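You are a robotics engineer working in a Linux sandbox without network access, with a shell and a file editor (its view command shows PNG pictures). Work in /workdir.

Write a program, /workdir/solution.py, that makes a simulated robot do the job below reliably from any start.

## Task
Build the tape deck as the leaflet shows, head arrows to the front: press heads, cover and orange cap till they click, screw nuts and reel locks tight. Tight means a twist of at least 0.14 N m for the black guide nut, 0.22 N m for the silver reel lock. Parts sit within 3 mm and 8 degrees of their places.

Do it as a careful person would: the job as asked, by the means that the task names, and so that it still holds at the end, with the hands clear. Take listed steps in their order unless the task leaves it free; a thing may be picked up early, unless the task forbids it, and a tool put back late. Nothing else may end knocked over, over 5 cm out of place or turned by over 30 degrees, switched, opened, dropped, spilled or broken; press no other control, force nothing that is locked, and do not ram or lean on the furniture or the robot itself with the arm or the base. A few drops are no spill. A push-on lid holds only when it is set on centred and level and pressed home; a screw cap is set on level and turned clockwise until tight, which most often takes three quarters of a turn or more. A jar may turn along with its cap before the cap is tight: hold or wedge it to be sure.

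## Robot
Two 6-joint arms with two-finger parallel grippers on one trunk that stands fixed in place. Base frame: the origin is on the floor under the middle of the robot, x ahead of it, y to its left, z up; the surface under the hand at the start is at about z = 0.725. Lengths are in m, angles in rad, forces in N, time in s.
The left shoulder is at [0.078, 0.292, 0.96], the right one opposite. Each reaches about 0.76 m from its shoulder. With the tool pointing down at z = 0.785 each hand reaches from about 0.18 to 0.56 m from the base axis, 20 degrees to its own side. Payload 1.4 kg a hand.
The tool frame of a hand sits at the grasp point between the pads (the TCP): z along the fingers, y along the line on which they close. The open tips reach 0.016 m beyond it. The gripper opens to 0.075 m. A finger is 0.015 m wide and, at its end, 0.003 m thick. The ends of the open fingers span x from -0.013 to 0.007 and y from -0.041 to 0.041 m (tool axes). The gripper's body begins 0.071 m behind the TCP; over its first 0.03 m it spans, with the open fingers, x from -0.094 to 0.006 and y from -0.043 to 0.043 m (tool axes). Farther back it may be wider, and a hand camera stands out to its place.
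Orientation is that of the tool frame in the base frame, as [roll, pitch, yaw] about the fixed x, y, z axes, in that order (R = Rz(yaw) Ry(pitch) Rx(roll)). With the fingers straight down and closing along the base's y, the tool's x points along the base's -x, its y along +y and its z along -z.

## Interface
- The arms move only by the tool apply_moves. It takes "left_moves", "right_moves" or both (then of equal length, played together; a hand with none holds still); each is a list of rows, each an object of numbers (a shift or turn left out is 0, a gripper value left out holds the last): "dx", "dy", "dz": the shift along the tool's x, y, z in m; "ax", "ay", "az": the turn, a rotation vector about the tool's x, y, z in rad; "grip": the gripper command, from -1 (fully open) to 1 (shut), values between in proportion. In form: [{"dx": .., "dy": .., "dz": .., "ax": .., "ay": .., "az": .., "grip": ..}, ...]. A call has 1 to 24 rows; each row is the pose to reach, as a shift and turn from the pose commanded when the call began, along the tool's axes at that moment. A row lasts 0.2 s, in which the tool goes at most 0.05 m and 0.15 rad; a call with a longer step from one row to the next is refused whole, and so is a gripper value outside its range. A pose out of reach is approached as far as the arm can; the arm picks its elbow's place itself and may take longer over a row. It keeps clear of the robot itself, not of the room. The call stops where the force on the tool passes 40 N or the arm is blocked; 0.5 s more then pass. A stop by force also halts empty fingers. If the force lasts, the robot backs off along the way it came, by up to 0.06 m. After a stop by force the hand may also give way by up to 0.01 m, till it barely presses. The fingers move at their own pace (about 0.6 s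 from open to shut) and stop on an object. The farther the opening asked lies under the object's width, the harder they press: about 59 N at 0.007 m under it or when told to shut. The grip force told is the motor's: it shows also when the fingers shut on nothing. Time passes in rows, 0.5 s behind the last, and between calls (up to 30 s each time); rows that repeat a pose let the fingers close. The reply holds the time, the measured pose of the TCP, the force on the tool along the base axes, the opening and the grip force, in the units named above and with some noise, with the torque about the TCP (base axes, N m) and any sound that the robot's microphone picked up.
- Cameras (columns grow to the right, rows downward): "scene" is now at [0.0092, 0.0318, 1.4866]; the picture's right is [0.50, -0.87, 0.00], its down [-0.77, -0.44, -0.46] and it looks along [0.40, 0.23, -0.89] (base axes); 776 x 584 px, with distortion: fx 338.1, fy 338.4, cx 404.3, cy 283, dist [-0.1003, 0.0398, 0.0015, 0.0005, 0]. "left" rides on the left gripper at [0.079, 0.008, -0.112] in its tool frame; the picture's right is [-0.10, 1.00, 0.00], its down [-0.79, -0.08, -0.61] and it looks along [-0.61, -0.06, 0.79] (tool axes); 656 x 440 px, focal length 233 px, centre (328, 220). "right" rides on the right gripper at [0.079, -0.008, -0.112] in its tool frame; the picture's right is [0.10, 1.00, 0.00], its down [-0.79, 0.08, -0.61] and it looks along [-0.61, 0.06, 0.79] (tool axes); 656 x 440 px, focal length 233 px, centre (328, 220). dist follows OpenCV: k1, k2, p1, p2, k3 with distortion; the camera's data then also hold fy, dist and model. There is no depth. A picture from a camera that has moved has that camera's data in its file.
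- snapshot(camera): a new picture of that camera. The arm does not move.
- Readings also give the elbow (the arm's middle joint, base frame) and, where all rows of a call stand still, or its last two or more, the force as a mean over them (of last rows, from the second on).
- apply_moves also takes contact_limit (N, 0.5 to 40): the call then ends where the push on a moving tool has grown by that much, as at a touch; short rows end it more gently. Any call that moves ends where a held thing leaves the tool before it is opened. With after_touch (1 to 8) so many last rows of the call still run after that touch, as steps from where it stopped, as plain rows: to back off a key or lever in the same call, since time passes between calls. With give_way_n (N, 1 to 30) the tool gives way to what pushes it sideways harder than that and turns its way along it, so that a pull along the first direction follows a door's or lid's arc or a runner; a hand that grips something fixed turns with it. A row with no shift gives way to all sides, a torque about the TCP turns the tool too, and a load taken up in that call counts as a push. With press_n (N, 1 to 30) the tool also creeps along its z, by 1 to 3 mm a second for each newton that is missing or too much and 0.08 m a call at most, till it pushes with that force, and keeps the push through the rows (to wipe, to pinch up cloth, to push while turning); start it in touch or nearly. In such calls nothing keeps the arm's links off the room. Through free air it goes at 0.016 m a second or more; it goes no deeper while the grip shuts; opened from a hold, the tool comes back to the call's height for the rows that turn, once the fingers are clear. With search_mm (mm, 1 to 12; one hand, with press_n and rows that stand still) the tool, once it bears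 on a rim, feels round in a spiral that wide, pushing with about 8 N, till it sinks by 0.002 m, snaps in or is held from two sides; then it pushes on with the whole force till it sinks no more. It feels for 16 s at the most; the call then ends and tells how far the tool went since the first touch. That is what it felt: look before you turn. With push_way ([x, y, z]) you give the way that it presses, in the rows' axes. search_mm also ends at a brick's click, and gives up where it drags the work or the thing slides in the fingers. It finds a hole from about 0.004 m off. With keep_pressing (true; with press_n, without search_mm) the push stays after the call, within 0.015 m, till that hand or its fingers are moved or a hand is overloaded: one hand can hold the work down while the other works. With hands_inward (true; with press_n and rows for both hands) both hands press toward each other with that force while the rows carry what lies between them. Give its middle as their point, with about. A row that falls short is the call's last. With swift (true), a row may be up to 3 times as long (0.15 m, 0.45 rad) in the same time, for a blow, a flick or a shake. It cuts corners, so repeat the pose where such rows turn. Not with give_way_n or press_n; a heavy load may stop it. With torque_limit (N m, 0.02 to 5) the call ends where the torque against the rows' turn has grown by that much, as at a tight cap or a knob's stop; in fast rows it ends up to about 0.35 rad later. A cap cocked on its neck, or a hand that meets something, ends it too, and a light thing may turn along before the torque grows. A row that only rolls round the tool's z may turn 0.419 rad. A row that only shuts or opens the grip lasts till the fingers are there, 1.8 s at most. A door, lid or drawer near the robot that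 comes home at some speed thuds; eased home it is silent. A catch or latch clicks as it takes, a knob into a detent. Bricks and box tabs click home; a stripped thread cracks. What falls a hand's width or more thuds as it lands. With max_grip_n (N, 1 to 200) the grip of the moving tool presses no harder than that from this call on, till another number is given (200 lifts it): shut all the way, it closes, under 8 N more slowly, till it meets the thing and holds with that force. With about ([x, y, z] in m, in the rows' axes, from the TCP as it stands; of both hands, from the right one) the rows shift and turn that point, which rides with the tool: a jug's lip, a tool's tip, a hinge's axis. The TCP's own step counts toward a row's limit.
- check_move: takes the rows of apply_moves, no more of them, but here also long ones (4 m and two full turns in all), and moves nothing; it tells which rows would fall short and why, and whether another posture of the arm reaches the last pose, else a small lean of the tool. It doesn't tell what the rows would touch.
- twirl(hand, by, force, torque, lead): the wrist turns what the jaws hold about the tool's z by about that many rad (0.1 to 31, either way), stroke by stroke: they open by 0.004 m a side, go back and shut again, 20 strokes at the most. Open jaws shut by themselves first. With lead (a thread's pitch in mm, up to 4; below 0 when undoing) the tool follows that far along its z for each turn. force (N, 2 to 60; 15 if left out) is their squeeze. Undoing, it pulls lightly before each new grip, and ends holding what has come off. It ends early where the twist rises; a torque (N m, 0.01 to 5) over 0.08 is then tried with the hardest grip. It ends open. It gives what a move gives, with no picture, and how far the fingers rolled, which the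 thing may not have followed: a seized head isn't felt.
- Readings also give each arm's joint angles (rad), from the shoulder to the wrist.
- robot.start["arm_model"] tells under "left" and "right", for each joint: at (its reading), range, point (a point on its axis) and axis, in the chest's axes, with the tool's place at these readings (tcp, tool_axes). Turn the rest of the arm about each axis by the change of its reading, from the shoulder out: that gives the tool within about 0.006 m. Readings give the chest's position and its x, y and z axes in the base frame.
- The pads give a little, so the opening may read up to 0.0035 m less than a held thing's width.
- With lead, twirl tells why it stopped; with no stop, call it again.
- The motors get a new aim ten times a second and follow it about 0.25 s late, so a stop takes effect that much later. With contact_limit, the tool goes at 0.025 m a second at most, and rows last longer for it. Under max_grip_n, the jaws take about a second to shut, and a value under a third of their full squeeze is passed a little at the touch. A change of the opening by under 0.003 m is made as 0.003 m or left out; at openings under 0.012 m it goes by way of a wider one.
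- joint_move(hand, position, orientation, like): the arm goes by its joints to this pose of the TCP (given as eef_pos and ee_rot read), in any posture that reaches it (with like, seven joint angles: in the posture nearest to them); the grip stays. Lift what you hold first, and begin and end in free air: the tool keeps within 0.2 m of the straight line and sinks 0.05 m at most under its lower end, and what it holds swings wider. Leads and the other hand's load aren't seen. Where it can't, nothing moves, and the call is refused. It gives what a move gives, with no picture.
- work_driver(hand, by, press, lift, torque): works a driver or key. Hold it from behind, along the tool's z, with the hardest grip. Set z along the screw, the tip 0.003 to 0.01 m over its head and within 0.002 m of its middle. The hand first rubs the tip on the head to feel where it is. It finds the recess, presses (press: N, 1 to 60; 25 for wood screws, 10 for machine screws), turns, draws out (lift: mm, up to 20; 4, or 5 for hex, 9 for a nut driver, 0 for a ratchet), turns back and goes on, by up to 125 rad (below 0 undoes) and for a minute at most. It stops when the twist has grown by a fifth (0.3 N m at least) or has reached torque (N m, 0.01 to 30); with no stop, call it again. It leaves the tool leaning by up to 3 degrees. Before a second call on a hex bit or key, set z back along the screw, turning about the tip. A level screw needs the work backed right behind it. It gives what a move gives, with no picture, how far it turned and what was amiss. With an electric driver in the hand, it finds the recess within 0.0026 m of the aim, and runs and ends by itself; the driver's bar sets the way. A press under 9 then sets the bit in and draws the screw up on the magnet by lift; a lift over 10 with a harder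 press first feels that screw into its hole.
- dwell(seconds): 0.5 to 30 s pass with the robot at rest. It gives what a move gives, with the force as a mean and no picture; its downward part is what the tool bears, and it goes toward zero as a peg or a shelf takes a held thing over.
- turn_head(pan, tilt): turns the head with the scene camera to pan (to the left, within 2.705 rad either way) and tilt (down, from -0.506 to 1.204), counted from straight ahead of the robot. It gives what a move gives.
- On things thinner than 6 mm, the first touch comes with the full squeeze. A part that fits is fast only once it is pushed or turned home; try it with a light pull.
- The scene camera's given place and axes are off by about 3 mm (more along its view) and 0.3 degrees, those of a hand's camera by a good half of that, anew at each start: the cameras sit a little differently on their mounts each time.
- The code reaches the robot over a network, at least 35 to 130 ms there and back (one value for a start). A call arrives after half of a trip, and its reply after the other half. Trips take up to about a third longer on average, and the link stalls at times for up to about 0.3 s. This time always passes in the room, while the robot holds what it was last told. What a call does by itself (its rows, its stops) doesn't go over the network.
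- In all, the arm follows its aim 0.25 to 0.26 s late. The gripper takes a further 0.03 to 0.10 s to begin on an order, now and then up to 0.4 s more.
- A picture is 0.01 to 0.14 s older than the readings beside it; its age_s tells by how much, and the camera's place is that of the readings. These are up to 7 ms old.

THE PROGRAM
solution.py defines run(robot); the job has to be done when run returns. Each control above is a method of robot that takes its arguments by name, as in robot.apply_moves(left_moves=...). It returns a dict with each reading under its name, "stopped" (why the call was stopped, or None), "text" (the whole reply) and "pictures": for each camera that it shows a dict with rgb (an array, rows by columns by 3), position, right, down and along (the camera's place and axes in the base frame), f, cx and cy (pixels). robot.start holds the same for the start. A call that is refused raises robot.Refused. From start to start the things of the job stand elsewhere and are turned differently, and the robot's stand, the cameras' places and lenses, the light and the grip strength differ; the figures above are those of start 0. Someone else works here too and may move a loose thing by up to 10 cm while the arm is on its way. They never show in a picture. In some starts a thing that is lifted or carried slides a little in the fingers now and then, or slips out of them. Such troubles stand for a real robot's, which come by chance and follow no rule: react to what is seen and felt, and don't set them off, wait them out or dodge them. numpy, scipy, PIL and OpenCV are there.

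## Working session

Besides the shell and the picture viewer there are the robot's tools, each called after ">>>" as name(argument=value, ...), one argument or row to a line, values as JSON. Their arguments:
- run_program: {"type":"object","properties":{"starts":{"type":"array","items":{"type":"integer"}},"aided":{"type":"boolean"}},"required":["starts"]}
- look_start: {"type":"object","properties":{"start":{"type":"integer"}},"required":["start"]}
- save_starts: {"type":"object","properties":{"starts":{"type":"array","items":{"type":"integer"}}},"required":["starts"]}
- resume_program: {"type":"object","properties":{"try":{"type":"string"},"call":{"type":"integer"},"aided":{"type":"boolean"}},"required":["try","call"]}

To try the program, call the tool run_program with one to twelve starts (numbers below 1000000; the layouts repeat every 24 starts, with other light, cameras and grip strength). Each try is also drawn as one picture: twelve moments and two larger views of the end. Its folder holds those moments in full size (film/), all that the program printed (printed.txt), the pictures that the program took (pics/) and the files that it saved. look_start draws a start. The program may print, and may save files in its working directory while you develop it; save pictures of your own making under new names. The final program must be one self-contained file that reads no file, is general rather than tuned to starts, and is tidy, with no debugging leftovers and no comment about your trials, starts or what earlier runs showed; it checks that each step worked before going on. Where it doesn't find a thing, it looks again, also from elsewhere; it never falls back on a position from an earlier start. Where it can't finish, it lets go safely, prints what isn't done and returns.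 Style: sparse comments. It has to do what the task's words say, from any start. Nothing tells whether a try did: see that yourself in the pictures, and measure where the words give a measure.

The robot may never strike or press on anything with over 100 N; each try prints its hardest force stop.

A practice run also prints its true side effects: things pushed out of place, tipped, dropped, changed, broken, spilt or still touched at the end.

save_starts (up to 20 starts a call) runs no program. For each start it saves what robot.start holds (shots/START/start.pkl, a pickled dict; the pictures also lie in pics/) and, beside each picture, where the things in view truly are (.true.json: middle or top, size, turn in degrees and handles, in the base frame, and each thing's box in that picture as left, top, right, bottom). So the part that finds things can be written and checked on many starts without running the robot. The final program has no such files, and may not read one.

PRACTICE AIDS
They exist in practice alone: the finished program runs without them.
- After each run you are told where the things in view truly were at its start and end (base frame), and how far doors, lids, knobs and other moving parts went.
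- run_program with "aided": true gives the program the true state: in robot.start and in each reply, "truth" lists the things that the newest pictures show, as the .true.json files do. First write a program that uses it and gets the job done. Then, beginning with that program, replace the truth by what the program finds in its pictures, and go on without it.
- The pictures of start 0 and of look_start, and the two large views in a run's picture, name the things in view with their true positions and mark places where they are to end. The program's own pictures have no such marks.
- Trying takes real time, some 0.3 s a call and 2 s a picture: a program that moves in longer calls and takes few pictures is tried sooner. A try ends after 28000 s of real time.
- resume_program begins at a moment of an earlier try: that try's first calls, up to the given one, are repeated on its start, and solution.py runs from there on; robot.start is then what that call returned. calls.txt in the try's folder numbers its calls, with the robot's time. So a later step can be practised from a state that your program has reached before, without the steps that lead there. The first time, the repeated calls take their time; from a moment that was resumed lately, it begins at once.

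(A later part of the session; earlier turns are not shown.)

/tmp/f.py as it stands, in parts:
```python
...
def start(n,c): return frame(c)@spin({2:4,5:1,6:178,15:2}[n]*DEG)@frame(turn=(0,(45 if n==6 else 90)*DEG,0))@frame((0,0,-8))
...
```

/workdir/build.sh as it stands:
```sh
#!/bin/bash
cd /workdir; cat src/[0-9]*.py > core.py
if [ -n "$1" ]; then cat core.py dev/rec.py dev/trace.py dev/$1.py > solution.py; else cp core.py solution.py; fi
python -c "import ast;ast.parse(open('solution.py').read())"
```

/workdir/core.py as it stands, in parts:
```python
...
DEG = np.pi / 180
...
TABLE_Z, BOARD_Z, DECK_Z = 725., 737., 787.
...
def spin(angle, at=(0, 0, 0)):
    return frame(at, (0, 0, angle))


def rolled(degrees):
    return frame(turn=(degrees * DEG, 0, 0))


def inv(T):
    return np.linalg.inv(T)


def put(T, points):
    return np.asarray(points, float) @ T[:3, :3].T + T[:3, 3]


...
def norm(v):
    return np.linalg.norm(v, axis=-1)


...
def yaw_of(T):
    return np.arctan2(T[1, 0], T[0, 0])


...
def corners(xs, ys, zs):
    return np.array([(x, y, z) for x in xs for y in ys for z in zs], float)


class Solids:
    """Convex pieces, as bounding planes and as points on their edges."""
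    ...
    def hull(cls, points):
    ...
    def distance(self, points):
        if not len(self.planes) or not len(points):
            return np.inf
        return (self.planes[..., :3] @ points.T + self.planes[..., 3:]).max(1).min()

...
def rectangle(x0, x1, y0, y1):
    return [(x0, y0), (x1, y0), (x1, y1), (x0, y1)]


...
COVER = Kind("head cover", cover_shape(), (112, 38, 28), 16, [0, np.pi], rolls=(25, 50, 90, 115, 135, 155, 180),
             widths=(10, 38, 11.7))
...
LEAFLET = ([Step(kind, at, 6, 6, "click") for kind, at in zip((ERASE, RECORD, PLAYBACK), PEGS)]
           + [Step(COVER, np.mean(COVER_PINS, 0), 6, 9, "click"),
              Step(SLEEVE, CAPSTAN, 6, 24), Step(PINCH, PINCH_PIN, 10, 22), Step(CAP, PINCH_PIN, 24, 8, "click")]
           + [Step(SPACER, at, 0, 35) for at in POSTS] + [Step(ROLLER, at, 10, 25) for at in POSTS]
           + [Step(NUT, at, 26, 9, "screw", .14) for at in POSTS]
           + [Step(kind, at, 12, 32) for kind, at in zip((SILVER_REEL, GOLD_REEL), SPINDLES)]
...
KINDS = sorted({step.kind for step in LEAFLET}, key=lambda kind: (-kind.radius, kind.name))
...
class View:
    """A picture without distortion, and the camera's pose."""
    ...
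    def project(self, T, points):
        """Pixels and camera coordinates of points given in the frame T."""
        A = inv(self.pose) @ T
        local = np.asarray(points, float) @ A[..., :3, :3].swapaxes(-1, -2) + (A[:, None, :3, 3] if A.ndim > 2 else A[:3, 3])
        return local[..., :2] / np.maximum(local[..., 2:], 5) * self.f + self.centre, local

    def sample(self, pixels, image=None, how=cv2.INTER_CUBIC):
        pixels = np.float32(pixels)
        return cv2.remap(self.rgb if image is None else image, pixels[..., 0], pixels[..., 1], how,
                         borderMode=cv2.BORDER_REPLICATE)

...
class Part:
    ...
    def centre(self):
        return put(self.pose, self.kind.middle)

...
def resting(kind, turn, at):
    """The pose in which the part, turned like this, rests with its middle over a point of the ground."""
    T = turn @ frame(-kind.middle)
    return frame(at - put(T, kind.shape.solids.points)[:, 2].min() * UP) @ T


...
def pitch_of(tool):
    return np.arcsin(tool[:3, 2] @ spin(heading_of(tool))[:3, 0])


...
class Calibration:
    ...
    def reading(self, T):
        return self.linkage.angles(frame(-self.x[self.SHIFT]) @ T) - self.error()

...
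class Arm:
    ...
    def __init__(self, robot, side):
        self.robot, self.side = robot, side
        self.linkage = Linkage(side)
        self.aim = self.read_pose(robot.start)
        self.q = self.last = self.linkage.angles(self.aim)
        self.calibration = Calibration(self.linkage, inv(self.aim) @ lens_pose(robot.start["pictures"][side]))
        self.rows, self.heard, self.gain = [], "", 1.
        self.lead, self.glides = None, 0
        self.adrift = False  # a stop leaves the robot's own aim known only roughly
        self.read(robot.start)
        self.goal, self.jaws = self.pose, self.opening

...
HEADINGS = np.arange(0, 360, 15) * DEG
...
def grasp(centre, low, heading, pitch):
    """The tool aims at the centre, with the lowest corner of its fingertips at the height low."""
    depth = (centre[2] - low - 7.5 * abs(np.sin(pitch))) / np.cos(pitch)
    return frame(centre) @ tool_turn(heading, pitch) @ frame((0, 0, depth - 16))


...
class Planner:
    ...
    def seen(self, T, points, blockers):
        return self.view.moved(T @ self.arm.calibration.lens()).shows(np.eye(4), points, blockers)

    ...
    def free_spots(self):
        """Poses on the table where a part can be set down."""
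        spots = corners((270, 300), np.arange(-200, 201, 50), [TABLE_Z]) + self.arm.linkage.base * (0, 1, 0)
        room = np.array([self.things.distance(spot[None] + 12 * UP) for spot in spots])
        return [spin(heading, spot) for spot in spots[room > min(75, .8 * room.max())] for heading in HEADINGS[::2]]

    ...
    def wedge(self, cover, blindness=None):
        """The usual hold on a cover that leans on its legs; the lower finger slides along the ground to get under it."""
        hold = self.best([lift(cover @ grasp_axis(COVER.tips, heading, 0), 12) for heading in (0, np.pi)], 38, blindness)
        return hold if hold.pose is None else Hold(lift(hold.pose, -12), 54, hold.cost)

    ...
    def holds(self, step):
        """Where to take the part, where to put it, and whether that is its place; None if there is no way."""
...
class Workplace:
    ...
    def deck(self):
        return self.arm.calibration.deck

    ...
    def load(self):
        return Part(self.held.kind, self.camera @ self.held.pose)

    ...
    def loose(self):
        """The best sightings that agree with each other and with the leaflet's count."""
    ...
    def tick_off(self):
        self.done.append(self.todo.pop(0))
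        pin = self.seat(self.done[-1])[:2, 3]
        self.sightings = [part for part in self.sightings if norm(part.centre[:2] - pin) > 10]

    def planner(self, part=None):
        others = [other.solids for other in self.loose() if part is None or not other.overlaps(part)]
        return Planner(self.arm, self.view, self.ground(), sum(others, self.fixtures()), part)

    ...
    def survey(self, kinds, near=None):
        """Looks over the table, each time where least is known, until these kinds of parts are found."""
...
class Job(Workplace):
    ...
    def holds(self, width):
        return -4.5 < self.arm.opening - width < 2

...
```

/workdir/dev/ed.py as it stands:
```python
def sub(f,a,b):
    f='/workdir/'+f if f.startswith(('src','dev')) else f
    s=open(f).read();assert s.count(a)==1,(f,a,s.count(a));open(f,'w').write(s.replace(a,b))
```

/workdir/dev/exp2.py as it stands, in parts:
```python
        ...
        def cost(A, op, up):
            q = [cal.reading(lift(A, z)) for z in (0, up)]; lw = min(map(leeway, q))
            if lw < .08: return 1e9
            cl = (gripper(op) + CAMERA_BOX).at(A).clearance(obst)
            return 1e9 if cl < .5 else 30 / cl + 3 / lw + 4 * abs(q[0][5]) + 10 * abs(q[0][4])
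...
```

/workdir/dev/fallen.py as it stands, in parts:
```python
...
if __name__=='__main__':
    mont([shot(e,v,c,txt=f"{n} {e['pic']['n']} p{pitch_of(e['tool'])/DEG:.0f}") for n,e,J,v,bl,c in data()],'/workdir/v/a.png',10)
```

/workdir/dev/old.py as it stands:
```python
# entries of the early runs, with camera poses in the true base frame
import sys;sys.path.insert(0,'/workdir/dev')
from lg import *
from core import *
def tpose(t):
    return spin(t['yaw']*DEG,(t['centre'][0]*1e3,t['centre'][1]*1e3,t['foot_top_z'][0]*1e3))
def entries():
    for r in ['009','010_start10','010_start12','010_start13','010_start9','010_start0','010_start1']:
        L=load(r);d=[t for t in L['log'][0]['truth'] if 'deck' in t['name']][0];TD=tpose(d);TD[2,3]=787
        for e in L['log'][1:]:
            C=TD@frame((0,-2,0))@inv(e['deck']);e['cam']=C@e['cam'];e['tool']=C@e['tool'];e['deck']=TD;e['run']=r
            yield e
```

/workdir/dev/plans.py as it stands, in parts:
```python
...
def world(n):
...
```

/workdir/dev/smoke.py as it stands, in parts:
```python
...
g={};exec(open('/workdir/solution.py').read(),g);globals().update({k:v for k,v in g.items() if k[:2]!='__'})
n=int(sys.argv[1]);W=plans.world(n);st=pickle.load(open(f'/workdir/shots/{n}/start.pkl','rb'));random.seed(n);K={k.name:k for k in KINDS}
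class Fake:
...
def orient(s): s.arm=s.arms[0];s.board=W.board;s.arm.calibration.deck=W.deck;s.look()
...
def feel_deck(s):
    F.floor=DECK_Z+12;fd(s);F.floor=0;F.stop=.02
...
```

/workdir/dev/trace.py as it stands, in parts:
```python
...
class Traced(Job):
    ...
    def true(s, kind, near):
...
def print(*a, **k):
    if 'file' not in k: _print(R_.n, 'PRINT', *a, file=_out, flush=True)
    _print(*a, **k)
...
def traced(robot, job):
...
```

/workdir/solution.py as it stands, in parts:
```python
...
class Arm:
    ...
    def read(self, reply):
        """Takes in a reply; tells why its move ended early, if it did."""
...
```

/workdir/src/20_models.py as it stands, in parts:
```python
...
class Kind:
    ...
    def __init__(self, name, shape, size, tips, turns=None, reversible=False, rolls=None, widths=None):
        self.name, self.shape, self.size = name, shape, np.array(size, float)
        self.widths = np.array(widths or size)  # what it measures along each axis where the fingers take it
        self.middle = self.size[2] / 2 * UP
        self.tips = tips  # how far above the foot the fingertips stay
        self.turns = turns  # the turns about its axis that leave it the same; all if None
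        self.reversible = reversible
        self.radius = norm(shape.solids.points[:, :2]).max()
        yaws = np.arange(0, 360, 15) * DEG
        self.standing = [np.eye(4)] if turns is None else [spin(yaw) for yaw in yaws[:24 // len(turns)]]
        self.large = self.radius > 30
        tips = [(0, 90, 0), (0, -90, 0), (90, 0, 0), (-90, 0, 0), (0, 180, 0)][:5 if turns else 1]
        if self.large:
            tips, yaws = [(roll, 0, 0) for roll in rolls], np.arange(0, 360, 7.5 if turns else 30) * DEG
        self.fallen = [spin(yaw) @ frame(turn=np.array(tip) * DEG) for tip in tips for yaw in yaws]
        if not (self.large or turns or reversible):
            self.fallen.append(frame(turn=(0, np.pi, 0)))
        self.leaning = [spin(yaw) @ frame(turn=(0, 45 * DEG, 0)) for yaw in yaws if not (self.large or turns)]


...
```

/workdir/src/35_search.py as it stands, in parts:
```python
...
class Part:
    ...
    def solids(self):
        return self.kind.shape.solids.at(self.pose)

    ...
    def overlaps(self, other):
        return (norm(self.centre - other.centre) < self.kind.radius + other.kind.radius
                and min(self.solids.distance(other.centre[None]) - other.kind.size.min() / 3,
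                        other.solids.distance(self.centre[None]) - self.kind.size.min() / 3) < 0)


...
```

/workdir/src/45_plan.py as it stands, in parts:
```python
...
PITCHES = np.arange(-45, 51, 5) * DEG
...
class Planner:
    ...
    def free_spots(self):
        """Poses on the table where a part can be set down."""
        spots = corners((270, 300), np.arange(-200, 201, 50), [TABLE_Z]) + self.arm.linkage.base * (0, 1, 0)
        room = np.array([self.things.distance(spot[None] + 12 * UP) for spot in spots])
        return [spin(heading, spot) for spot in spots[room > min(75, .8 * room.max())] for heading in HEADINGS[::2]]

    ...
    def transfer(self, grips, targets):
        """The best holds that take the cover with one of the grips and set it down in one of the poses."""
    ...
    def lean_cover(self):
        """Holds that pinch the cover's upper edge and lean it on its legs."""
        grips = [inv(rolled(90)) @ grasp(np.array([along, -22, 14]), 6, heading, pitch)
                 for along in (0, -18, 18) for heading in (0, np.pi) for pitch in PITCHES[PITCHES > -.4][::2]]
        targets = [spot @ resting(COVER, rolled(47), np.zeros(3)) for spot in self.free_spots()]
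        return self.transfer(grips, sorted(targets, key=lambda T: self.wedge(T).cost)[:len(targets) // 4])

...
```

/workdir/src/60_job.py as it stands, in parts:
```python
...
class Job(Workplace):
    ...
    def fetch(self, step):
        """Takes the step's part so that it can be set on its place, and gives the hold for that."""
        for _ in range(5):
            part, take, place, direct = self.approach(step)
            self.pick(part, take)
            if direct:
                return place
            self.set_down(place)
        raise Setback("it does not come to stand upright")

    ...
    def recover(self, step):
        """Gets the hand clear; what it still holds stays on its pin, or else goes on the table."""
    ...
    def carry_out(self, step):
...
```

```bash
cd /workdir && cat > /tmp/p2.py <<'E'
import sys;sys.path.insert(0,'/workdir/dev')
from plans import *
for n in range(24):
    J=world(n);J.done,J.todo=LEAFLET[:3],LEAFLET[3:];c=[p for p in J.sightings if p.kind is COVER][0];pl=J.planner(c);r=pl.holds(LEAFLET[3]);cal=J.arm.calibration
    take,place,d=r
    print(n,c.centre.round(),round(yaw_of(c.pose)/DEG),d,pl.slack,round(take.cost),round(place.cost),round(pitch_of(take.pose)/DEG), pl.seen(take.pose,c.centre[None],pl.things), (J.deck[:2,3]).round(), round(yaw_of(J.deck)/DEG))
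E
python /tmp/p2.py; cat src/30_vision.py
```

```text
0 [511.   2. 751.] -90 False 0 98 27 20 [False] [510. 270.] -90
1 [511.   2. 751.] -90 False 0 98 27 20 [False] [510. 270.] -90
2 [511.   2. 751.] -90 False 0 98 29 20 [False] [510. 270.] -90
3 [511.   2. 751.] -90 False 0 98 27 20 [False] [510. 270.] -90
4 [511.  52. 751.] -90 False 0 96 26 10 [False] [510. 320.] -90
5 [511.   2. 751.] -90 False 0 98 27 20 [False] [510. 270.] -90
6 [511.  52. 751.] -90 False 0 96 25 10 [False] [510. 320.] -90
7 [511.   2. 751.] -90 False 0 103 29 20 [False] [510. 270.] -90
8 [511.   2. 751.] -90 False 0 98 27 20 [False] [510. 270.] -90
9 [511.  52. 751.] -90 False 0 96 25 10 [False] [510. 320.] -90
10 [511.   2. 751.] -90 False 0 98 27 20 [False] [510. 270.] -90
11 [511.  52. 751.] -90 False 0 96 31 10 [False] [491. 364.] 0
12 [511.   2. 751.] -90 False 0 98 27 20 [False] [510. 270.] -90
13 [511.   2. 751.] -90 False 0 98 29 20 [False] [510. 270.] -90
14 [511.   2. 751.] -90 False 0 98 29 20 [False] [510. 270.] -90
15 [511.   2. 751.] -90 False 0 98 29 20 [False] [510. 270.] -90
16 [511.   2. 751.] -90 False 0 98 26 20 [False] [510. 270.] -90
17 [511.   2. 751.] -90 False 0 98 29 20 [False] [510. 270.] -90
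18 [511.  52. 751.] -90 False 0 94 25 10 [False] [510. 370.] -90
19 [511.   2. 751.] -90 False 0 98 27 20 [False] [510. 270.] -90
20 [511.   2. 751.] -90 False 0 98 29 20 [False] [510. 270.] -90
21 [511.   2. 751.] -90 False 0 98 26 20 [False] [510. 270.] -90
22 [511.  52. 751.] -90 False 0 96 33 10 [False] [508. 336.] -7
23 [561.   2. 751.] -90 False 0 112 34 40 [False] [558. 231.] 176

# ---------------------------------------------------------------- vision

def lens_pose(picture):
    axes = np.column_stack([picture[k] for k in ("right", "down", "along")])
    return frame(np.array(picture["position"]) * 1e3, Rotation.from_matrix(axes).as_rotvec())


class View:
    """A picture without distortion, and the camera's pose."""

    def __init__(self, picture, pose=None, gain=1.):
        self.f = picture["f"]
        self.centre = np.array([picture["cx"], picture["cy"]]) - .5
        self.rgb = np.float32(picture["rgb"])
        if np.any(picture.get("dist", 0)):
            lens = np.array([[self.f, 0, self.centre[0]], [0, self.f, self.centre[1]], [0, 0, 1]])
            real = lens.copy()
            real[1, 1] = picture.get("fy", self.f)
            self.rgb = cv2.undistort(self.rgb, real, np.array(picture["dist"]), None, lens)
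        self.pose = lens_pose(picture) if pose is None else pose
        self.gain = gain

    def moved(self, pose):
        view = copy.copy(self)
        view.pose = pose
        return view

    @cached_property
    def light(self):
        return np.log(cv2.GaussianBlur(np.float32(self.rgb * self.gain), (0, 0), .6) + 12)

    @cached_property
    def paints(self):
        """For each paint, how well each pixel agrees with it."""
        u, v = -np.diff(self.light, axis=2).transpose(2, 0, 1)
        odds = np.array([-((u - a) ** 2 + (v - b) ** 2) / (2 * .06 ** 2) for a, b in HUES.values()])
        odds = np.exp(odds - odds.max(0))
        paints = dict(zip(HUES, odds / odds.sum(0)))
        level = self.light.mean(2)
        glare, white = np.clip((self.rgb[..., 1:] - (225, 205)) / 15, 0, 1).transpose(2, 0, 1).astype(np.float32)
        neutral = paints["grey"] + paints["slate"]
        steel = np.maximum(paints["grey"] + np.clip(level - 4, .7, 1) * paints["slate"], glare * white)
        paints.update(black=neutral * np.clip((5.05 - level) / .65, 0, 1), grey=steel * (1 - .3 * glare),
                      steel=steel * np.clip((level - 3.5) / .9, 0, 1), brass=np.maximum(paints["brass"], .7 * glare),
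                      slate=paints["slate"] + .3 * paints["grey"], red=paints["red"] + paints["pink"],
                      ground=np.maximum(sum(paints[name] for name in ("board", "green", "wood", "brown")), glare),
                      plain=np.exp(-(self.slopes ** 2).sum((2, 3)) / .07 ** 2))
        return paints

    @cached_property
    def slopes(self):
        light = cv2.GaussianBlur(self.light, (0, 0), .9)
        return np.stack(np.gradient(light, axis=(1, 0)), 2)

    def project(self, T, points):
        """Pixels and camera coordinates of points given in the frame T."""
        A = inv(self.pose) @ T
        local = np.asarray(points, float) @ A[..., :3, :3].swapaxes(-1, -2) + (A[:, None, :3, 3] if A.ndim > 2 else A[:3, 3])
        return local[..., :2] / np.maximum(local[..., 2:], 5) * self.f + self.centre, local

    def sample(self, pixels, image=None, how=cv2.INTER_CUBIC):
        pixels = np.float32(pixels)
        return cv2.remap(self.rgb if image is None else image, pixels[..., 0], pixels[..., 1], how,
                         borderMode=cv2.BORDER_REPLICATE)

    def shows(self, T, points, blockers):
        pixels, local = self.project(T, points)
        inside = (local[:, 2] > 20) & (pixels > 4).all(1) & (pixels < np.array(self.rgb.shape[1::-1]) - 5).all(1)
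        inside[inside] = ~blockers.hides(self.pose[:3, 3], put(T, points[inside]), 1.5)
        return inside

    def visible_edges(self, shape, T, blockers):
        eye = put(inv(T), self.pose[:3, 3])
        edges = shape.seen_from(eye)
        edges = edges[self.shows(T, edges[:, :3], blockers)]
        return edges[~shape.solids.hides(eye, edges[:, :3], -.35)]

    def pick(self, image, poses, points):
        column, row = np.rint(self.project(poses, points)[0]).astype(int).T
        return image[row.T.clip(0, image.shape[0] - 1), column.T.clip(0, image.shape[1] - 1)]

    def normals(self, edges, T):
        at, along, out = (self.project(T, edges[:, :3] + .1 * way)[0] for way in (0, edges[:, 3:6], edges[:, 6:9]))
        along = (along - at) / (norm(along - at)[:, None] + 1e-12)
        normal = along[:, ::-1] * (1, -1)
        return at, along, normal * np.sign(((out - at) * normal).sum(1))[:, None]

    def rate(self, shape, poses, blockers):
        """How well the paints, and how well the edges, of the shape show at each of some nearby poses."""
        T = poses[len(poses) // 2]
        eye = put(inv(T), self.pose[:3, 3])
        eye, paint, count = eye / norm(eye), np.ones(len(poses)), 0
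        for name, face in shape.faces.items():
            facing = face[:, 3:] @ eye
            rise = (2 * facing[:, None] * face[:, 3:] - eye) @ T[2, :3]
            face = face[(facing > .2) & (rise * MIRRORS[name] > .2) if name in MIRRORS else facing > .45, :3]
            if len(face):
                face = face[self.shows(T, face, blockers)]
                count += 1
                paint *= self.pick(self.paints[name], poses, face).mean(1) + .02 if len(face) > 2 else .1
        edges = self.visible_edges(shape, T, blockers)
        if len(edges) < 12:
            return paint * 0, paint * 0
        _, along, normal = self.normals(edges, T)
        slopes = self.pick(self.slopes, poses, edges[:, :3])
        across, stray = (np.einsum("pnic,ni->pnc", slopes, way) for way in (normal, along))
        tint = edges[:, 9:12]
        response = np.where(tint.any(1), -(across * tint).sum(2), norm(across) / 1.7) - norm(stray) / 1.7
        weight = edges[:, 12] ** -2
        return paint ** (1 / max(count, 1)), np.tanh(np.maximum(response, 0) / .045) @ weight / weight.sum()

    def score(self, shape, poses, blockers):
        paint, edges = self.rate(shape, poses, blockers)
        return paint ** .7 * edges ** 1.3

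    def match_edges(self, edges, T, reach):
        """For each edge point: the pixel where the picture has that edge, its normal, and a weight."""
        at, along, normal = self.normals(edges, T)
        steps = np.arange(-reach - 2, reach + 2.1, .5)
        across = at[:, None] + steps[:, None] * normal[:, None]
        profile = sum(self.sample(across + k * along[:, None]) for k in (-.8, 0, .8)) / 3
        slope = 2 * gaussian_filter1d(profile, 1.4, axis=1, order=1)
        tint = edges[:, None, 9:12]
        response = np.where(tint.any(2), -(slope * tint).sum(2), norm(slope) / 1.7)
        best = (response * np.exp(-.5 * (steps / reach) ** 2))[:, 3:-3].argmax(1) + 3
        before, peak, after = (response[np.arange(len(best)), best + k] for k in (-1, 0, 1))
        fine = np.clip(.5 * (before - after) / np.minimum(before - 2 * peak + after, -1e-6), -1, 1)
        found = (peak > 1.5) & (np.abs(steps[best]) < reach)
        spread = edges[:, 12] * np.hypot(1, 6 / np.maximum(peak, 1))
        return edges[:, :3], at + normal * (steps[best] + fine / 2)[:, None], normal, found / spread ** 2

    def match_words(self, words, T):
        matches = []
        for x, y, a, b in words:
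            patch = np.stack(np.meshgrid(np.arange(x - a, x + a + .1, .5), np.arange(y - b, y + b + .1, .5), PAINT), -1)
            patch = patch[:, :, 0]
            light = self.sample(self.project(T, patch)[0]) @ BRIGHT
            ink = np.maximum(light - 1.15 * np.percentile(light, 30, axis=0).mean(), 0)
            if ink.max() > 15:
                pixel = self.project(T, (patch * ink[..., None]).sum((0, 1)) / ink.sum())[0]
                matches.append(([(x, y, PAINT)] * 2, [pixel] * 2, np.eye(2), [6., 6.]))
        return matches

    def fit(self, shape, prior, doubt, blockers, reaches=(6, 4, 3, 2), start=None):
        """Pulls the shape's pose onto the picture's edges; doubt is the prior pose's covariance."""
        T = prior if start is None else start
        firmness = np.linalg.inv(doubt)
        for k, reach in enumerate(reaches):
            if k % 2 == 0:
                edges = self.visible_edges(shape, T, blockers)
                words = [(x, y, a, b) for x, y, a, b in shape.words if self.shows(
                    T, corners((x - a, x, x + a), (y - b, y + b), [PAINT]), blockers + shape.solids.at(lift(T, -3))).all()]
            if len(edges) < 8:
                return Fit(prior, doubt, 0, 0)
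            matches = [self.match_edges(edges, T, reach)] + self.match_words(words, T)
            points, pixels, normals, trust = (np.concatenate(column) for column in zip(*matches))
            for _ in range(3):
                at, local = self.project(T, points)
                depth = np.maximum(local[:, 2], 5)
                pull = np.c_[normals, -(normals * local[:, :2]).sum(1) / depth] * (self.f / depth)[:, None]
                pull = pull @ self.pose[:3, :3].T
                jacobian = np.c_[pull, np.cross(points @ T[:3, :3].T, pull)]
                miss = ((at - pixels) * normals).sum(1)
                weighted = jacobian.T * (trust / (1 + (4 * miss / reach) ** 2))
                information = weighted @ jacobian + firmness
                T = nudge(T, -np.linalg.solve(information, weighted @ miss + firmness @ twist(prior, T)))
        hits = int(((trust > 0) & (np.abs(miss) < .8)).sum())
        return Fit(T, np.linalg.inv(information), hits, hits / len(miss))


class Fit:
    def __init__(self, pose, doubt, hits, share):
        self.pose, self.doubt, self.hits, self.share = pose, doubt, hits, share


def spread(shift, turn, heading=0.):
    """Covariance of a pose, from its deviations (mm and degrees) along the heading, across it and upwards."""
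    axes = np.kron(np.eye(2), spin(heading)[:3, :3])
    return axes @ np.diag(np.r_[np.broadcast_to(shift, 3), np.broadcast_to(turn, 3) * DEG] ** 2) @ axes.T
```

```bash
cd /workdir && cat dev/ed.py && python - <<'E'
import sys;sys.path.insert(0,'dev')
from ed import sub
sub('src/35_search.py','''        return (norm(self.centre - other.centre) < self.kind.radius + other.kind.radius
                and min(self.solids.distance(other.centre[None]) - other.kind.size.min() / 3,
                        other.solids.distance(self.centre[None]) - self.kind.size.min() / 3) < 0)''','''        return (norm(self.centre - other.centre) < self.kind.radius + other.kind.radius
                and any(a.kind.bulk.distance(put(inv(a.pose), b.centre[None])) < b.kind.size.min() / 3
                        for a, b in ((self, other), (other, self))))''')
sub('src/20_models.py','''        self.radius = norm(shape.solids.points[:, :2]).max()
''','''        self.radius = norm(shape.solids.points[:, :2]).max()
        self.bulk = Solids.hull(corners(*np.outer(size, (-.5, .5))) + self.middle) if turns else shape.solids
''')
E
./build.sh; python /tmp/p2.py | sed -n '1p;5p;12p;23,24p'; python /tmp/p1.py 2 11 23
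```

```text
def sub(f,a,b):
    f='/workdir/'+f if f.startswith(('src','dev')) else f
    s=open(f).read();assert s.count(a)==1,(f,a,s.count(a));open(f,'w').write(s.replace(a,b))
0 [511.   2. 751.] -90 True 0 38 41 20 [ True] [510. 270.] -90
4 [511.  52. 751.] -90 True 0 36 35 10 [ True] [510. 320.] -90
11 [511.  52. 751.] -90 True 0 36 24 10 [ True] [491. 364.] 0
22 [511.  52. 751.] -90 True 0 36 24 10 [ True] [508. 336.] -7
23 [561.   2. 751.] -90 True 0 52 25 40 [ True] [558. 231.] 176
2 90 0 take 72 24 [-21.  62. -27. -42. -19. 110.] | 31 30 [ 21.  41.  37. -58. -43.  -7.] at [265. 259. 729.] tilt 47 2s
      0 take 45 54 [ -39.   53.   18.  -23.   16. -104.] | 24 [-39.  30.  38. -68.  -0. -21.] tilt 0
2 -90 0 take 39 30 [-34.  70. -51. -31. -17. -57.] | 41 30 [  -5.   27.   62. -120.  -37.   24.] at [300. 160. 729.] tilt 47 1s
2 50 0 take 30 30 [ -38.   46.   15. -101.    5.  -84.] | 30 30 [ -5.  33.  45. -73.  43.   7.] at [300. 390. 729.] tilt 47 1s
2 -50 0 take 50 54 [-49.  61.  -8. -84.  41. -43.] | 24 56 [-39.  30.  38. -68.  -0. -21.] at [270. 150. 711.] tilt 0 0s
2 50 0 take 28 30 [-44.  53.  -1. -83.  26. -54.] | 30 30 [ -5.  33.  45. -73.  43.   7.] at [300. 390. 729.] tilt 47 1s
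2 133 0 take 32 30 [-46.  52.   3. -87.  30. -51.] | 31 30 [ -6.  31.  48. -85. -43.   8.] at [300. 160. 729.] tilt 47 1s
2 133 0 take 23 28 [-29.  63. -36. -38.   6.  30.] | 40 28 [ -5.  30.  51. -87. -55. -82.] at [270. 164. 744.] tilt 90 1s
2 180 0 take 24 28 [-43.  52.  -2. -90.  23.  25.] | 28 28 [-34.  54.  22. -34.  18. -19.] at [277. 288. 744.] tilt 90 1s
      0 take 21 30 [ 10.  32.  36. -49.  -7.  19.] | 31 [ -1.  44.  30. -47.  39.  19.] tilt 47
      0 take 39 54 [ 44.  56.   9. -25. -34. -56.] | 24 [-39.  30.  38. -68.  -0. -21.] tilt 0
2 25 NONE
11 90 0 take 32 30 [-28.  66. -42. -33. -18. -62.] | 34 30 [-38.  48.  13. -28.  34.  70.] at [275. 191. 729.] tilt 47 1s
      0 take 31 30 [-33.  49.  12. -25.  17.  68.] | 33 [-33.  52.   9. -21.  18.  70.] tilt 47
      0 take 31 30 [-33.  49.  12. -25.  17.  68.] | 33 [-33.  52.   9. -21.  18.  70.] tilt 47
      0 take 31 30 [-33.  49.  12. -25.  17.  68.] | 33 [-33.  52.   9. -21.  18.  70.] tilt 47
11 -90 0 take 26 30 [-29.  62. -35. -32.  -9. -63.] | 39 30 [-26.  53.   5. -15.  -7. -93.] at [279. 195. 729.] tilt 47 1s
11 50 0 take 31 30 [ -37.   43.   23. -105.    5.  -84.] | 32 30 [-39.  49.  12. -31.  32.  48.] at [270. 190. 729.] tilt 47 1s
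11 -50 0 take 43 54 [-45.  54.   6. -95.  39. -48.] | 27 56 [-28.  30.  39. -69.  -0. -32.] at [300. 200. 711.] tilt 0 0s
11 50 0 take 26 30 [ -37.   43.   21. -108.    5.  -63.] | 34 30 [-38.  48.  13. -28.  34.  70.] at [275. 191. 729.] tilt 47 1s
11 133 0 take 29 30 [-41.  47.  15. -96.  28. -55.] | 35 30 [-31.  53.   7. -17.  -1. -89.] at [279. 195. 729.] tilt 47 1s
11 133 0 take 19 28 [-24.  56. -23. -44.   5.  25.] | 45 28 [ 59.  29.  53. -83. -55. -89.] at [258. 407. 744.] tilt 90 0s
11 180 0 take 21 28 [ -27.   41.   22. -106.   12.   12.] | 32 28 [ 63.  60.   6. -24. -19.  20.] at [270. 464. 744.] tilt 90 1s
      3 take 29 30 [ 31.  22.  43. -66.  -0. -31.] | 35 [-31.  53.   7. -17.  -1. -89.] tilt 47
      0 take 32 30 [-31.  50.  11. -21.  -1. -89.] | 35 [-31.  53.   7. -17.  -1. -89.] tilt 47
      0 take 32 30 [-31.  50.  11. -21.  -1. -89.] | 35 [-31.  53.   7. -17.  -1. -89.] tilt 47
11 25 NONE
23 90 NONE
23 -90 0 take 38 30 [-22.  69. -45. -41. -37. -65.] | 35 30 [ 66.  47.  17. -44. -53. -60.] at [300. 510. 729.] tilt 47 1s
23 50 0 take 31 30 [-36.  53.   1. -94.   4. -85.] | 26 30 [ 19.  45.  18. -53.  42.  15.] at [305. 491. 729.] tilt 47 1s
23 -50 0 take 48 54 [-45.  67. -22. -80.  39. -48.] | 22 56 [ 32.  34.  31. -65.  -0.  -2.] at [300. 450. 711.] tilt 0 0s
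23 50 0 take 26 30 [-36.  52.   2. -98.   5. -63.] | 28 30 [ 16.  33.  43. -90.  45.   1.] at [305. 491. 729.] tilt 47 1s
23 133 0 take 30 30 [-43.  57.  -8. -90.  20. -57.] | 29 30 [ 58.  49.   9. -45. -42. -29.] at [295. 509. 729.] tilt 47 1s
23 133 NONE
23 180 0 take 22 28 [-29.  51.   0. -95.  14.  14.] | 30 28 [ 31.  56.  15. -30. -20.  21.] at [307. 312. 744.] tilt 90 1s
      0 take 20 30 [ -6.  22.  43. -66.  -0. -24.] | 30 [ 57.  54.   2. -33. -38. -34.] tilt 47
      0 take 32 54 [ 16.  51.  14. -49.  48.  21.] | 22 [ 32.  34.  31. -65.  -0.  -2.] tilt 0
23 25 NONE
```

```bash
cd /workdir && cat > /tmp/p3.py <<'E'
import sys;sys.path.insert(0,'/workdir/dev')
from plans import *
for n in map(int,sys.argv[1:]):
    J=world(n);J.done,J.todo=LEAFLET[:3],LEAFLET[3:];c=[p for p in J.sightings if p.kind is COVER][0];pl=J.planner(c);cal=J.arm.calibration
    S=pl.free_spots();print(n,len(S),sorted({tuple(s[:2,3].round()) for s in S}))
    for s in S:
        T=s@resting(COVER,rolled(47),np.zeros(3));T2=s@resting(COVER,rolled(50),np.zeros(3));h=pl.wedge(T);h2=pl.wedge(T2,None)
        if h.cost<np.inf and s[0,3]<280: print(s[:2,3].round(),round(yaw_of(s)/DEG),round(h.cost),h2.cost.__round__() if h2.cost<np.inf else 'inf',(cal.reading(h.pose)/DEG).round())
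E
python /tmp/p3.py 11
```

```text
11 84 [(np.float64(270.0), np.float64(200.0)), (np.float64(270.0), np.float64(250.0)), (np.float64(270.0), np.float64(300.0)), (np.float64(270.0), np.float64(350.0)), (np.float64(270.0), np.float64(400.0)), (np.float64(270.0), np.float64(450.0)), (np.float64(300.0), np.float64(200.0))]
[270. 200.] 0 53 55 [-43.  53.  12. -29.  32.  54.]
[270. 200.] 30 43 48 [ -45.   55.   11.  -19.   11. -100.]
[270. 200.] 60 46 60 [-34.  59.   1. -13.  -3. -87.]
[270. 200.] 90 49 60 [-23.  59.  -1. -14. -16. -74.]
[270. 250.] 0 51 53 [-36.  48.  23. -38.  36.  47.]
[270. 250.] 30 43 43 [ -38.   50.   21.  -27.   16. -105.]
[270. 250.] 60 43 48 [-27.  55.   9. -18.   2. -92.]
[270. 300.] 30 65 61 [ -30.   46.   30.  -34.   21. -111.]
[270. 450.] 150 51 69 [ 50.  60.  -2. -12.  -7.  97.]
[270. 450.] 180 44 48 [ 48.  59.  -1. -19. -29. -59.]
```

```bash
cd /workdir && python - <<'E'
import sys;sys.path.insert(0,'dev')
from ed import sub
sub('src/45_plan.py','''        return self.transfer(grips, sorted(targets, key=lambda T: self.wedge(T).cost)[:len(targets) // 4])''',
'''        costs = [self.wedge(T).cost for T in targets]
        return self.transfer(grips, [T for T, cost in zip(targets, costs) if cost < min(costs) + 14])''')
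sub('src/45_plan.py','''pitch in PITCHES[PITCHES > -.4][::2]]
        targets''','''pitch in PITCHES[PITCHES > -.4]]
        targets''')
sub('src/60_job.py','''        for _ in range(5):
            part, take''','''        for _ in range(7):
            part, take''')
E
cat > dev/full.py <<'E'

class J(Traced):
    def build(s):
        s.orient(); s.feel_deck(); s.survey(KINDS); failed = []
        while s.todo:
            try: s.carry_out(s.todo[0]); s.tick_off()
            except Setback as e:
                print('SKIP', e); step = s.todo[0]; failed.append(step)
                try: s.recover(step)
                except Setback as e: print('recover failed', e)
                s.todo = [t for t in s.todo if t is not step and not (norm((t.seat - step.seat)[:2, 3]) < 1 and t.kind is not COVER)]
                if len(failed) > 1: break
        print('failed', [LEAFLET.index(t) for t in failed])
def run(robot): traced(robot, J)
E
./build.sh; python /tmp/p1.py 11 23 | cut -c1-140; python dev/smoke.py 2 2>&1 | tail -5; python dev/smoke.py 11 2>&1 | tail -3
```

```text
11 90 NONE
11 -90 NONE
11 50 NONE
11 -50 0 take 43 54 [-45.  54.   6. -95.  39. -48.] | 27 56 [-28.  30.  39. -69.  -0. -32.] at [300. 200. 711.] tilt 0 0s
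11 50 NONE
11 133 NONE
11 133 0 take 19 28 [-24.  56. -23. -44.   5.  25.] | 45 28 [ 59.  29.  53. -83. -55. -89.] at [258. 407. 744.] tilt 90 0s
11 180 0 take 21 28 [ -27.   41.   22. -106.   12.   12.] | 32 28 [ 63.  60.   6. -24. -19.  20.] at [270. 464. 744.] tilt 90 1s
silver reel lock: force
silver reel lock: it does not go on
silver reel lock: force
silver reel lock: force
The deck is built.
silver reel lock: it does not go on
silver reel lock: force
The deck is built.Traceback (most recent call last):
  File "/tmp/p1.py", line 12, in <module>
    c=Part(COVER,resting(COVER,spin(yaw_of(T))@rolled(np.sign(T[2,1])*(50 if tilt_of(T)<1.2 else 90)),np.array([*put(T,COVER.middle)[:2],725])));J.sightings=[p for p in J.sightings if p.kind is not COVER];pl=J.planner(c);take,place,d=pl.holds(LEAFLET[3]);T=place.pose@inv(take.pose)@c.pose
                                                                                                                                                                                                                             ^^^^^^^^^^^^
TypeError: cannot unpack non-iterable NoneType object
```

View /workdir/shots/11/pics/000_scene.png

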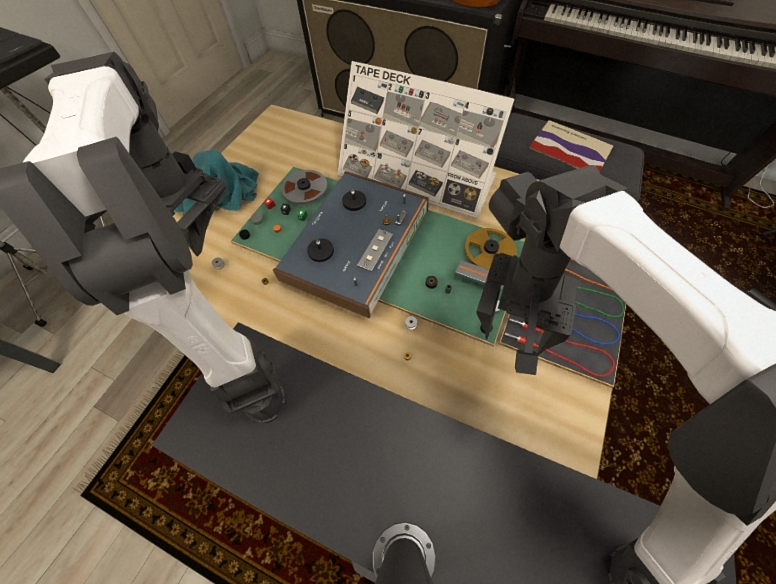

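```bash
cd /workdir && cat > /tmp/p4.py <<'E'
import sys;sys.path.insert(0,'/workdir/dev')
from plans import *
for n in map(int,sys.argv[1:]):
    J=world(n);J.done,J.todo=LEAFLET[:3],LEAFLET[3:];c=[p for p in J.sightings if p.kind is COVER][0];pl=J.planner(c);cal=J.arm.calibration
    print(n,[(p.kind.name[-6:],*map(int,p.centre[:2])) for p in J.loose()])
    grips = [inv(rolled(90)) @ grasp(np.array([0, -22, 14]), 6, heading, pitch) for heading in (0, np.pi) for pitch in (0,.35,.7)]
    for x in (240,270,300,330):
      row=''
      for y in range(-100,701,50):
        best=np.inf
        if pl.things.distance(np.array([[x,y,737.]]))>60:
          for h in HEADINGS:
            T=spin(h,(x,y,725))@resting(COVER,rolled(50),np.zeros(3));w=pl.wedge(T).cost
            if w<80: best=min(best,w+pl.best([T@g for g in grips],12).cost)
          row+=f'{best:5.0f}'
        else: row+='    .'
      print(x,row)
E
python /tmp/p4.py 11 2 23
```

```text
11 [('r reel', 605, 588), ('d reel', 605, 52), (' cover', 511, 52), ('l lock', 455, 642), ('l lock', 455, -2), ('roller', 457, 151), ('roller', 302, 657), ('roller', 347, 155), ('de nut', 398, 641), ('de nut', 398, -1), ('er cap', 452, 560), ('spacer', 308, 518), ('spacer', 274, 132), ('sleeve', 453, 108)]
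240   inf  inf  inf  inf    .    .  inf  inf  inf  inf  inf  inf  inf   63   62    .   63
270   inf  inf  inf  107    .    .    .    .    .    .    .    .    .    .    .    .    .
300   inf  inf  inf   80    .    .    .    .    .    .    .    .    .    .    .    .    .
330   inf  inf    .   71    .    .    .    .    .    .    .    .    .    .    .    .    .
2 [('r reel', 605, 538), ('d reel', 605, 2), (' cover', 511, 2), ('l lock', 455, 592), ('l lock', 455, -52), ('roller', 453, 7), ('roller', 348, 506), ('roller', 352, -111), ('de nut', 398, 591), ('de nut', 398, -51), ('er cap', 452, 510), ('spacer', 408, 706), ('spacer', 314, 59), ('sleeve', 453, 58)]
240   inf  inf  inf  inf  inf  inf  inf  inf  inf  inf  inf  inf   62   61   61   60   61
270   inf  inf  inf    .    .  101   99   97   97   97   85   83   64   62   61   60   60
300     .  inf    .    .    .   92   86  111  inf  109   74    .    .    .   60   61   62
330     .    .    .    .    .    .    .    .    .    .    .    .    .    .    .   63   63
23 [('r reel', 655, 488), ('d reel', 655, -48), (' cover', 561, 2), ('l lock', 505, 542), ('l lock', 505, -102), ('roller', 503, -43), ('roller', 397, 624), ('roller', 359, -81), ('de nut', 448, 541), ('de nut', 448, -101), ('er cap', 502, 510), ('spacer', 217, 353), ('spacer', 384, 45), ('sleeve', 503, 8)]
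240   inf  inf  inf  inf  inf  inf  inf  inf    .    .    .  inf   61   60   61   60   61
270   inf  inf  inf  107  107  101   99   97   97    .   85   65   60   60   61   60   60
300     .    .  inf  inf  inf   91   86  109  inf   70   72   66   60   60   60   61   62
330     .    .   70    .    .    .    .    .    .   71   72   63   61   60    .    .   64
```

```bash
cd /workdir && python - <<'E'
import json,glob
seen={}
for n in range(24):
    for c in('scene','left','right'):
        for t in json.load(open(f'shots/{n}/pics/000_{c}.true.json'))['things']:
            seen.setdefault(t['name'],{})[n]=(round(t['centre'][0]*1e3),round(t['centre'][1]*1e3),[round(x*1e3) for x in t['size']] if 'size' in t else None)
for k,v in seen.items():
    if not any(w in k for w in('head','reel','roller','nut','spacer','sleeve','lock')): print(k,list(v.items())[:24:2])
E
python - <<'E'
import sys;sys.path.insert(0,'/workdir/dev')
from ed import sub
sub('src/45_plan.py','''        costs = [self.wedge(T).cost for T in targets]
        return self.transfer(grips, [T for T, cost in zip(targets, costs) if cost < min(costs) + 14])''','''        return self.transfer(grips, [T for T in targets if self.wedge(T).cost < 60])''')
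sub('src/45_plan.py','corners((270, 300), np.arange(-200, 201, 50), [TABLE_Z])','corners((245, 295), np.arange(-300, 301, 50), [TABLE_Z])')
sub('src/45_plan.py','rolled(47), np.zeros(3))','rolled(48), np.zeros(3))')
E
./build.sh; python /tmp/p1.py 11 2 23 | cut -c1-140
```

```text
bare tape deck [(0, (510, 270, [346, 244, 94])), (2, (510, 270, [346, 244, 94])), (4, (510, 320, [346, 244, 94])), (6, (510, 320, [346, 244, 94])), (8, (510, 270, [346, 244, 94])), (10, (510, 270, [346, 244, 94])), (12, (510, 270, [346, 244, 94])), (14, (510, 270, [346, 244, 94])), (16, (510, 270, [346, 244, 94])), (18, (510, 370, [346, 244, 94])), (20, (510, 270, [346, 244, 94])), (22, (508, 336, [346, 244, 94]))]
11 90 0 take 41 30 [-30.  70. -51. -26. -13. -61.] | 46 30 [-56.  66. -25. -12.  35.  60.] at [295.  40. 729.] tilt 48 2s
      0 take 36 54 [ -21.   40.   45. -108.  -46.   31.] | 22 [-53.  49.   0. -50.  -0.  -7.] tilt 0
11 -90 0 take 43 30 [-21.  56. -21. -37.  -5. 109.] | 47 30 [-58.  69. -30. -11.  33.  38.] at [290.  41. 729.] tilt 48 1s
11 50 0 take 32 30 [ -39.   44.   21. -104.   11.  -83.] | 47 30 [-58.  69. -30. -11.  33.  38.] at [290.  41. 729.] tilt 48 2s
11 -50 0 take 43 54 [-45.  54.   6. -95.  39. -48.] | 22 56 [-53.  49.   0. -50.  -0.  -7.] at [295.   0. 711.] tilt 0 0s
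11 50 0 take 27 30 [ -38.   45.   17. -103.   11.  -61.] | 46 30 [-56.  66. -25. -12.  35.  60.] at [295.  40. 729.] tilt 48 1s
11 133 0 take 32 30 [-44.  51.   5. -86.  33. -51.] | 52 30 [ -64.   61.  -10.  -13.   21. -110.] at [295.  40. 729.] tilt 48 1s
11 133 0 take 19 28 [-24.  56. -23. -44.   5.  25.] | 32 28 [ -38.   35.   60. -148.  -18.  -13.] at [288.  12. 744.] tilt 90 0s
11 180 0 take 23 28 [-39.  46.   9. -97.  20.  21.] | 29 28 [-37.  52.  28. -37.  16. -17.] at [252. 288. 744.] tilt 90 1s
      0 take 45 19 [ 10.  20.  48. -64.  -2.  20.] | 47 [-58.  69. -30. -11.  33.  38.] tilt 48
      0 take 32 54 [-24.  51.  13. -57. -50. -10.] | 22 [-53.  49.   0. -50.  -0.  -7.] tilt 0
11 25 NONE
2 90 0 take 31 30 [-28.  65. -38. -41. -27. -60.] | 30 30 [ 37.  37.  37. -93.  47.   3.] at [254. 595. 729.] tilt 48 1s
      0 take 34 54 [ 78.  61.  -7. -33. -47. -27.] | 21 [ 59.  45.  10. -55.   0.   1.] tilt 0
2 -90 0 take 29 30 [-30.  63. -37. -36. -18. -60.] | 29 30 [ 72.  38.  31. -86. -43.   3.] at [286. 605. 729.] tilt 48 1s
2 50 0 take 30 30 [ -36.   45.   16. -102.   -1.  -86.] | 27 30 [ 40.  49.   9. -46.  41.  22.] at [254. 595. 729.] tilt 48 1s
2 -50 0 take 50 54 [-49.  61.  -8. -84.  41. -43.] | 21 56 [ 59.  45.  10. -55.   0.   1.] at [245. 600. 711.] tilt 0 0s
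2 50 0 take 26 30 [ -42.   48.   11. -102.    9.  -59.] | 28 30 [ 39.  43.  20. -71.  45.  10.] at [254. 595. 729.] tilt 48 1s
2 133 0 take 30 30 [ -45.   49.   10. -101.   18.  -55.] | 27 30 [ 70.  46.  14. -71. -43.  -0.] at [286. 605. 729.] tilt 48 1s
2 133 0 take 23 28 [-29.  63. -36. -38.   6.  30.] | 33 28 [  70.   35.   53. -136.  -32.  -26.] at [283. 593. 744.] tilt 90 1s
2 180 0 take 24 28 [-43.  52.  -2. -90.  23.  25.] | 28 28 [-44.  55.  18. -29.  11. -11.] at [252. 238. 744.] tilt 90 1s
      0 take 21 30 [  1.  24.  45. -60.  -5.  29.] | 27 [ 32.  49.  11. -48.  42.   7.] tilt 48
      0 take 47 54 [ 69.  67. -17. -13. -37. -51.] | 21 [ 59.  45.  10. -55.   0.   1.] tilt 0
2 25 NONE
23 90 6 take 65 30 [-20.  74. -52. -39. -42. -66.] | 31 30 [  28.   38.   46. -118.   51.   -3.] at [304. 595. 729.] tilt 48 1s
      0 take 33 54 [ 72.  61.  -9. -39. -49. -18.] | 22 [ 39.  38.  24. -61.  -0.  -9.] tilt 0
23 -90 0 take 38 30 [-22.  69. -45. -41. -37. -65.] | 33 30 [ 75.  43.  24. -77. -55. -25.] at [290. 609. 729.] tilt 48 0s
23 50 0 take 31 30 [-34.  52.   3. -95.  -2. -87.] | 26 30 [ 26.  42.  23. -68.  42.   1.] at [300. 541. 729.] tilt 48 1s
23 -50 0 take 48 54 [-45.  67. -22. -80.  39. -48.] | 22 56 [ 39.  38.  24. -61.  -0.  -9.] at [295. 500. 711.] tilt 0 0s
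23 50 0 take 27 30 [-37.  54.  -3. -90.  14. -61.] | 27 30 [ 26.  36.  35. -81.  42.  -3.] at [300. 541. 729.] tilt 48 1s
23 133 0 take 30 30 [-41.  55.  -2. -96.  15. -59.] | 27 30 [ 70.  46.  14. -71. -43.  -0.] at [286. 605. 729.] tilt 48 1s
23 133 NONE
23 180 0 take 22 28 [-29.  51.   0. -95.  14.  14.] | 30 28 [ 31.  56.  16. -30. -20.  21.] at [302. 312. 744.] tilt 90 1s
      0 take 20 30 [ -8.  24.  40. -64.  -0. -22.] | 27 [ 66.  50.   7. -52. -42.  -8.] tilt 48
      0 take 42 54 [ 30.  68. -21. -16.  41.  42.] | 22 [ 39.  38.  24. -61.  -0.  -9.] tilt 0
23 25 NONE
```

```bash
cd /workdir && cat > /tmp/m.py <<'E'
import sys;sys.path.insert(0,'/workdir')
from core import *
import pickle
ims=[]
for n in range(24):
    st=pickle.load(open(f'/workdir/shots/{n}/start.pkl','rb'));v=View(st['pictures']['scene'])
    ys,xs=np.arange(950,-350,-4.),np.arange(760,160,-4.);g=np.stack([*np.meshgrid(xs,ys,indexing='ij'),np.full((len(xs),len(ys)),725.)],-1)
    im=np.uint8(v.sample(v.project(np.eye(4),g)[0]).clip(0,255))[...,::-1].copy()
    cv2.rectangle(im,(int((950-660)/4),int((760-355)/4)),(int((950+60)/4),int((760-185)/4)),(255,0,255),1);cv2.putText(im,str(n),(2,14),0,.5,(0,255,255),1);ims.append(im)
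cv2.imwrite('/workdir/v/a.png',np.vstack([np.hstack(ims[i:i+4]) for i in range(0,24,4)]))
E
python /tmp/m.py
```

```text
(no output)
```

View /workdir/v/a.png

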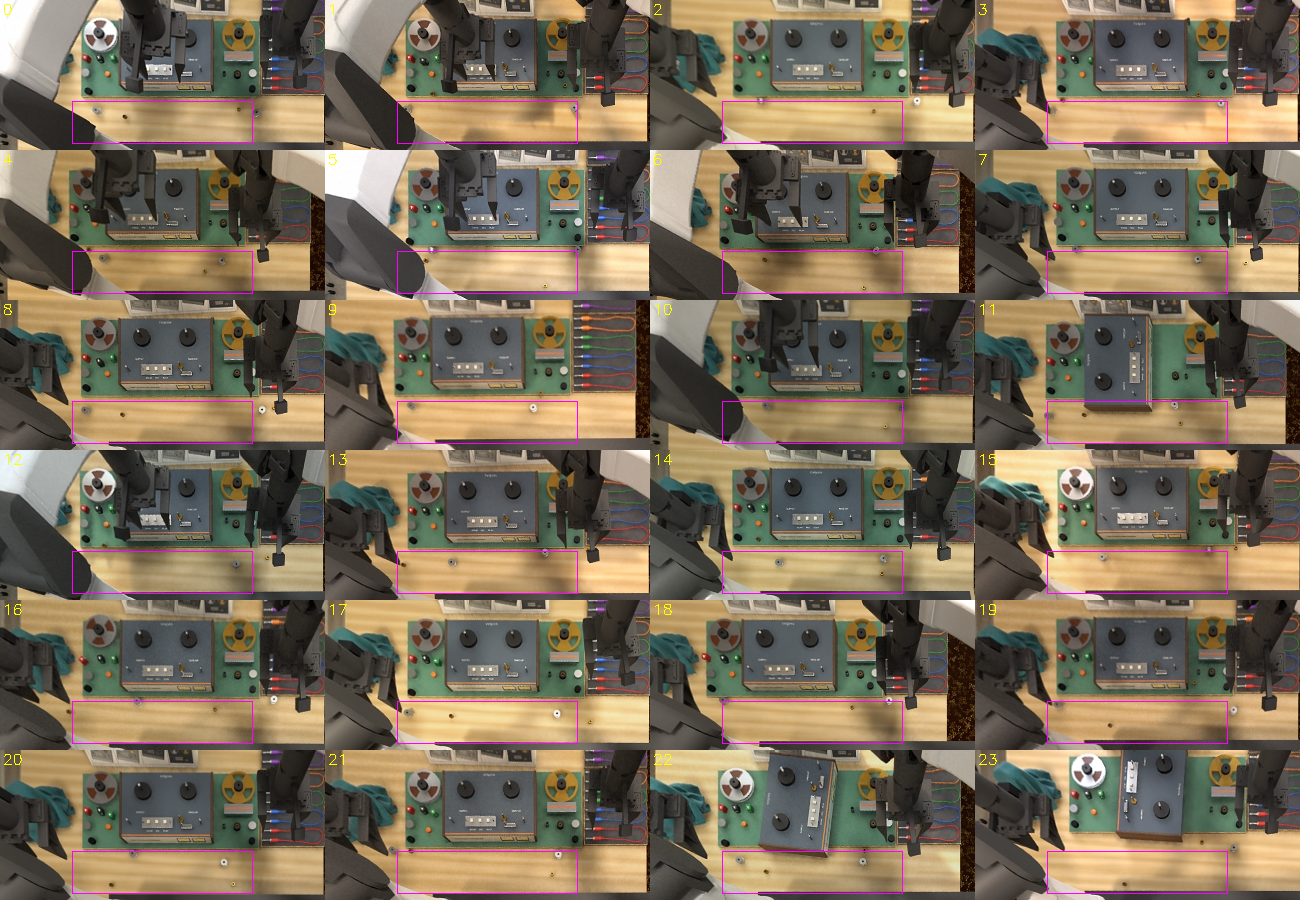

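```bash
cd /workdir && ./build.sh full && python -c "import ast;ast.parse(open('solution.py').read())"
```

```text
(no output)
```

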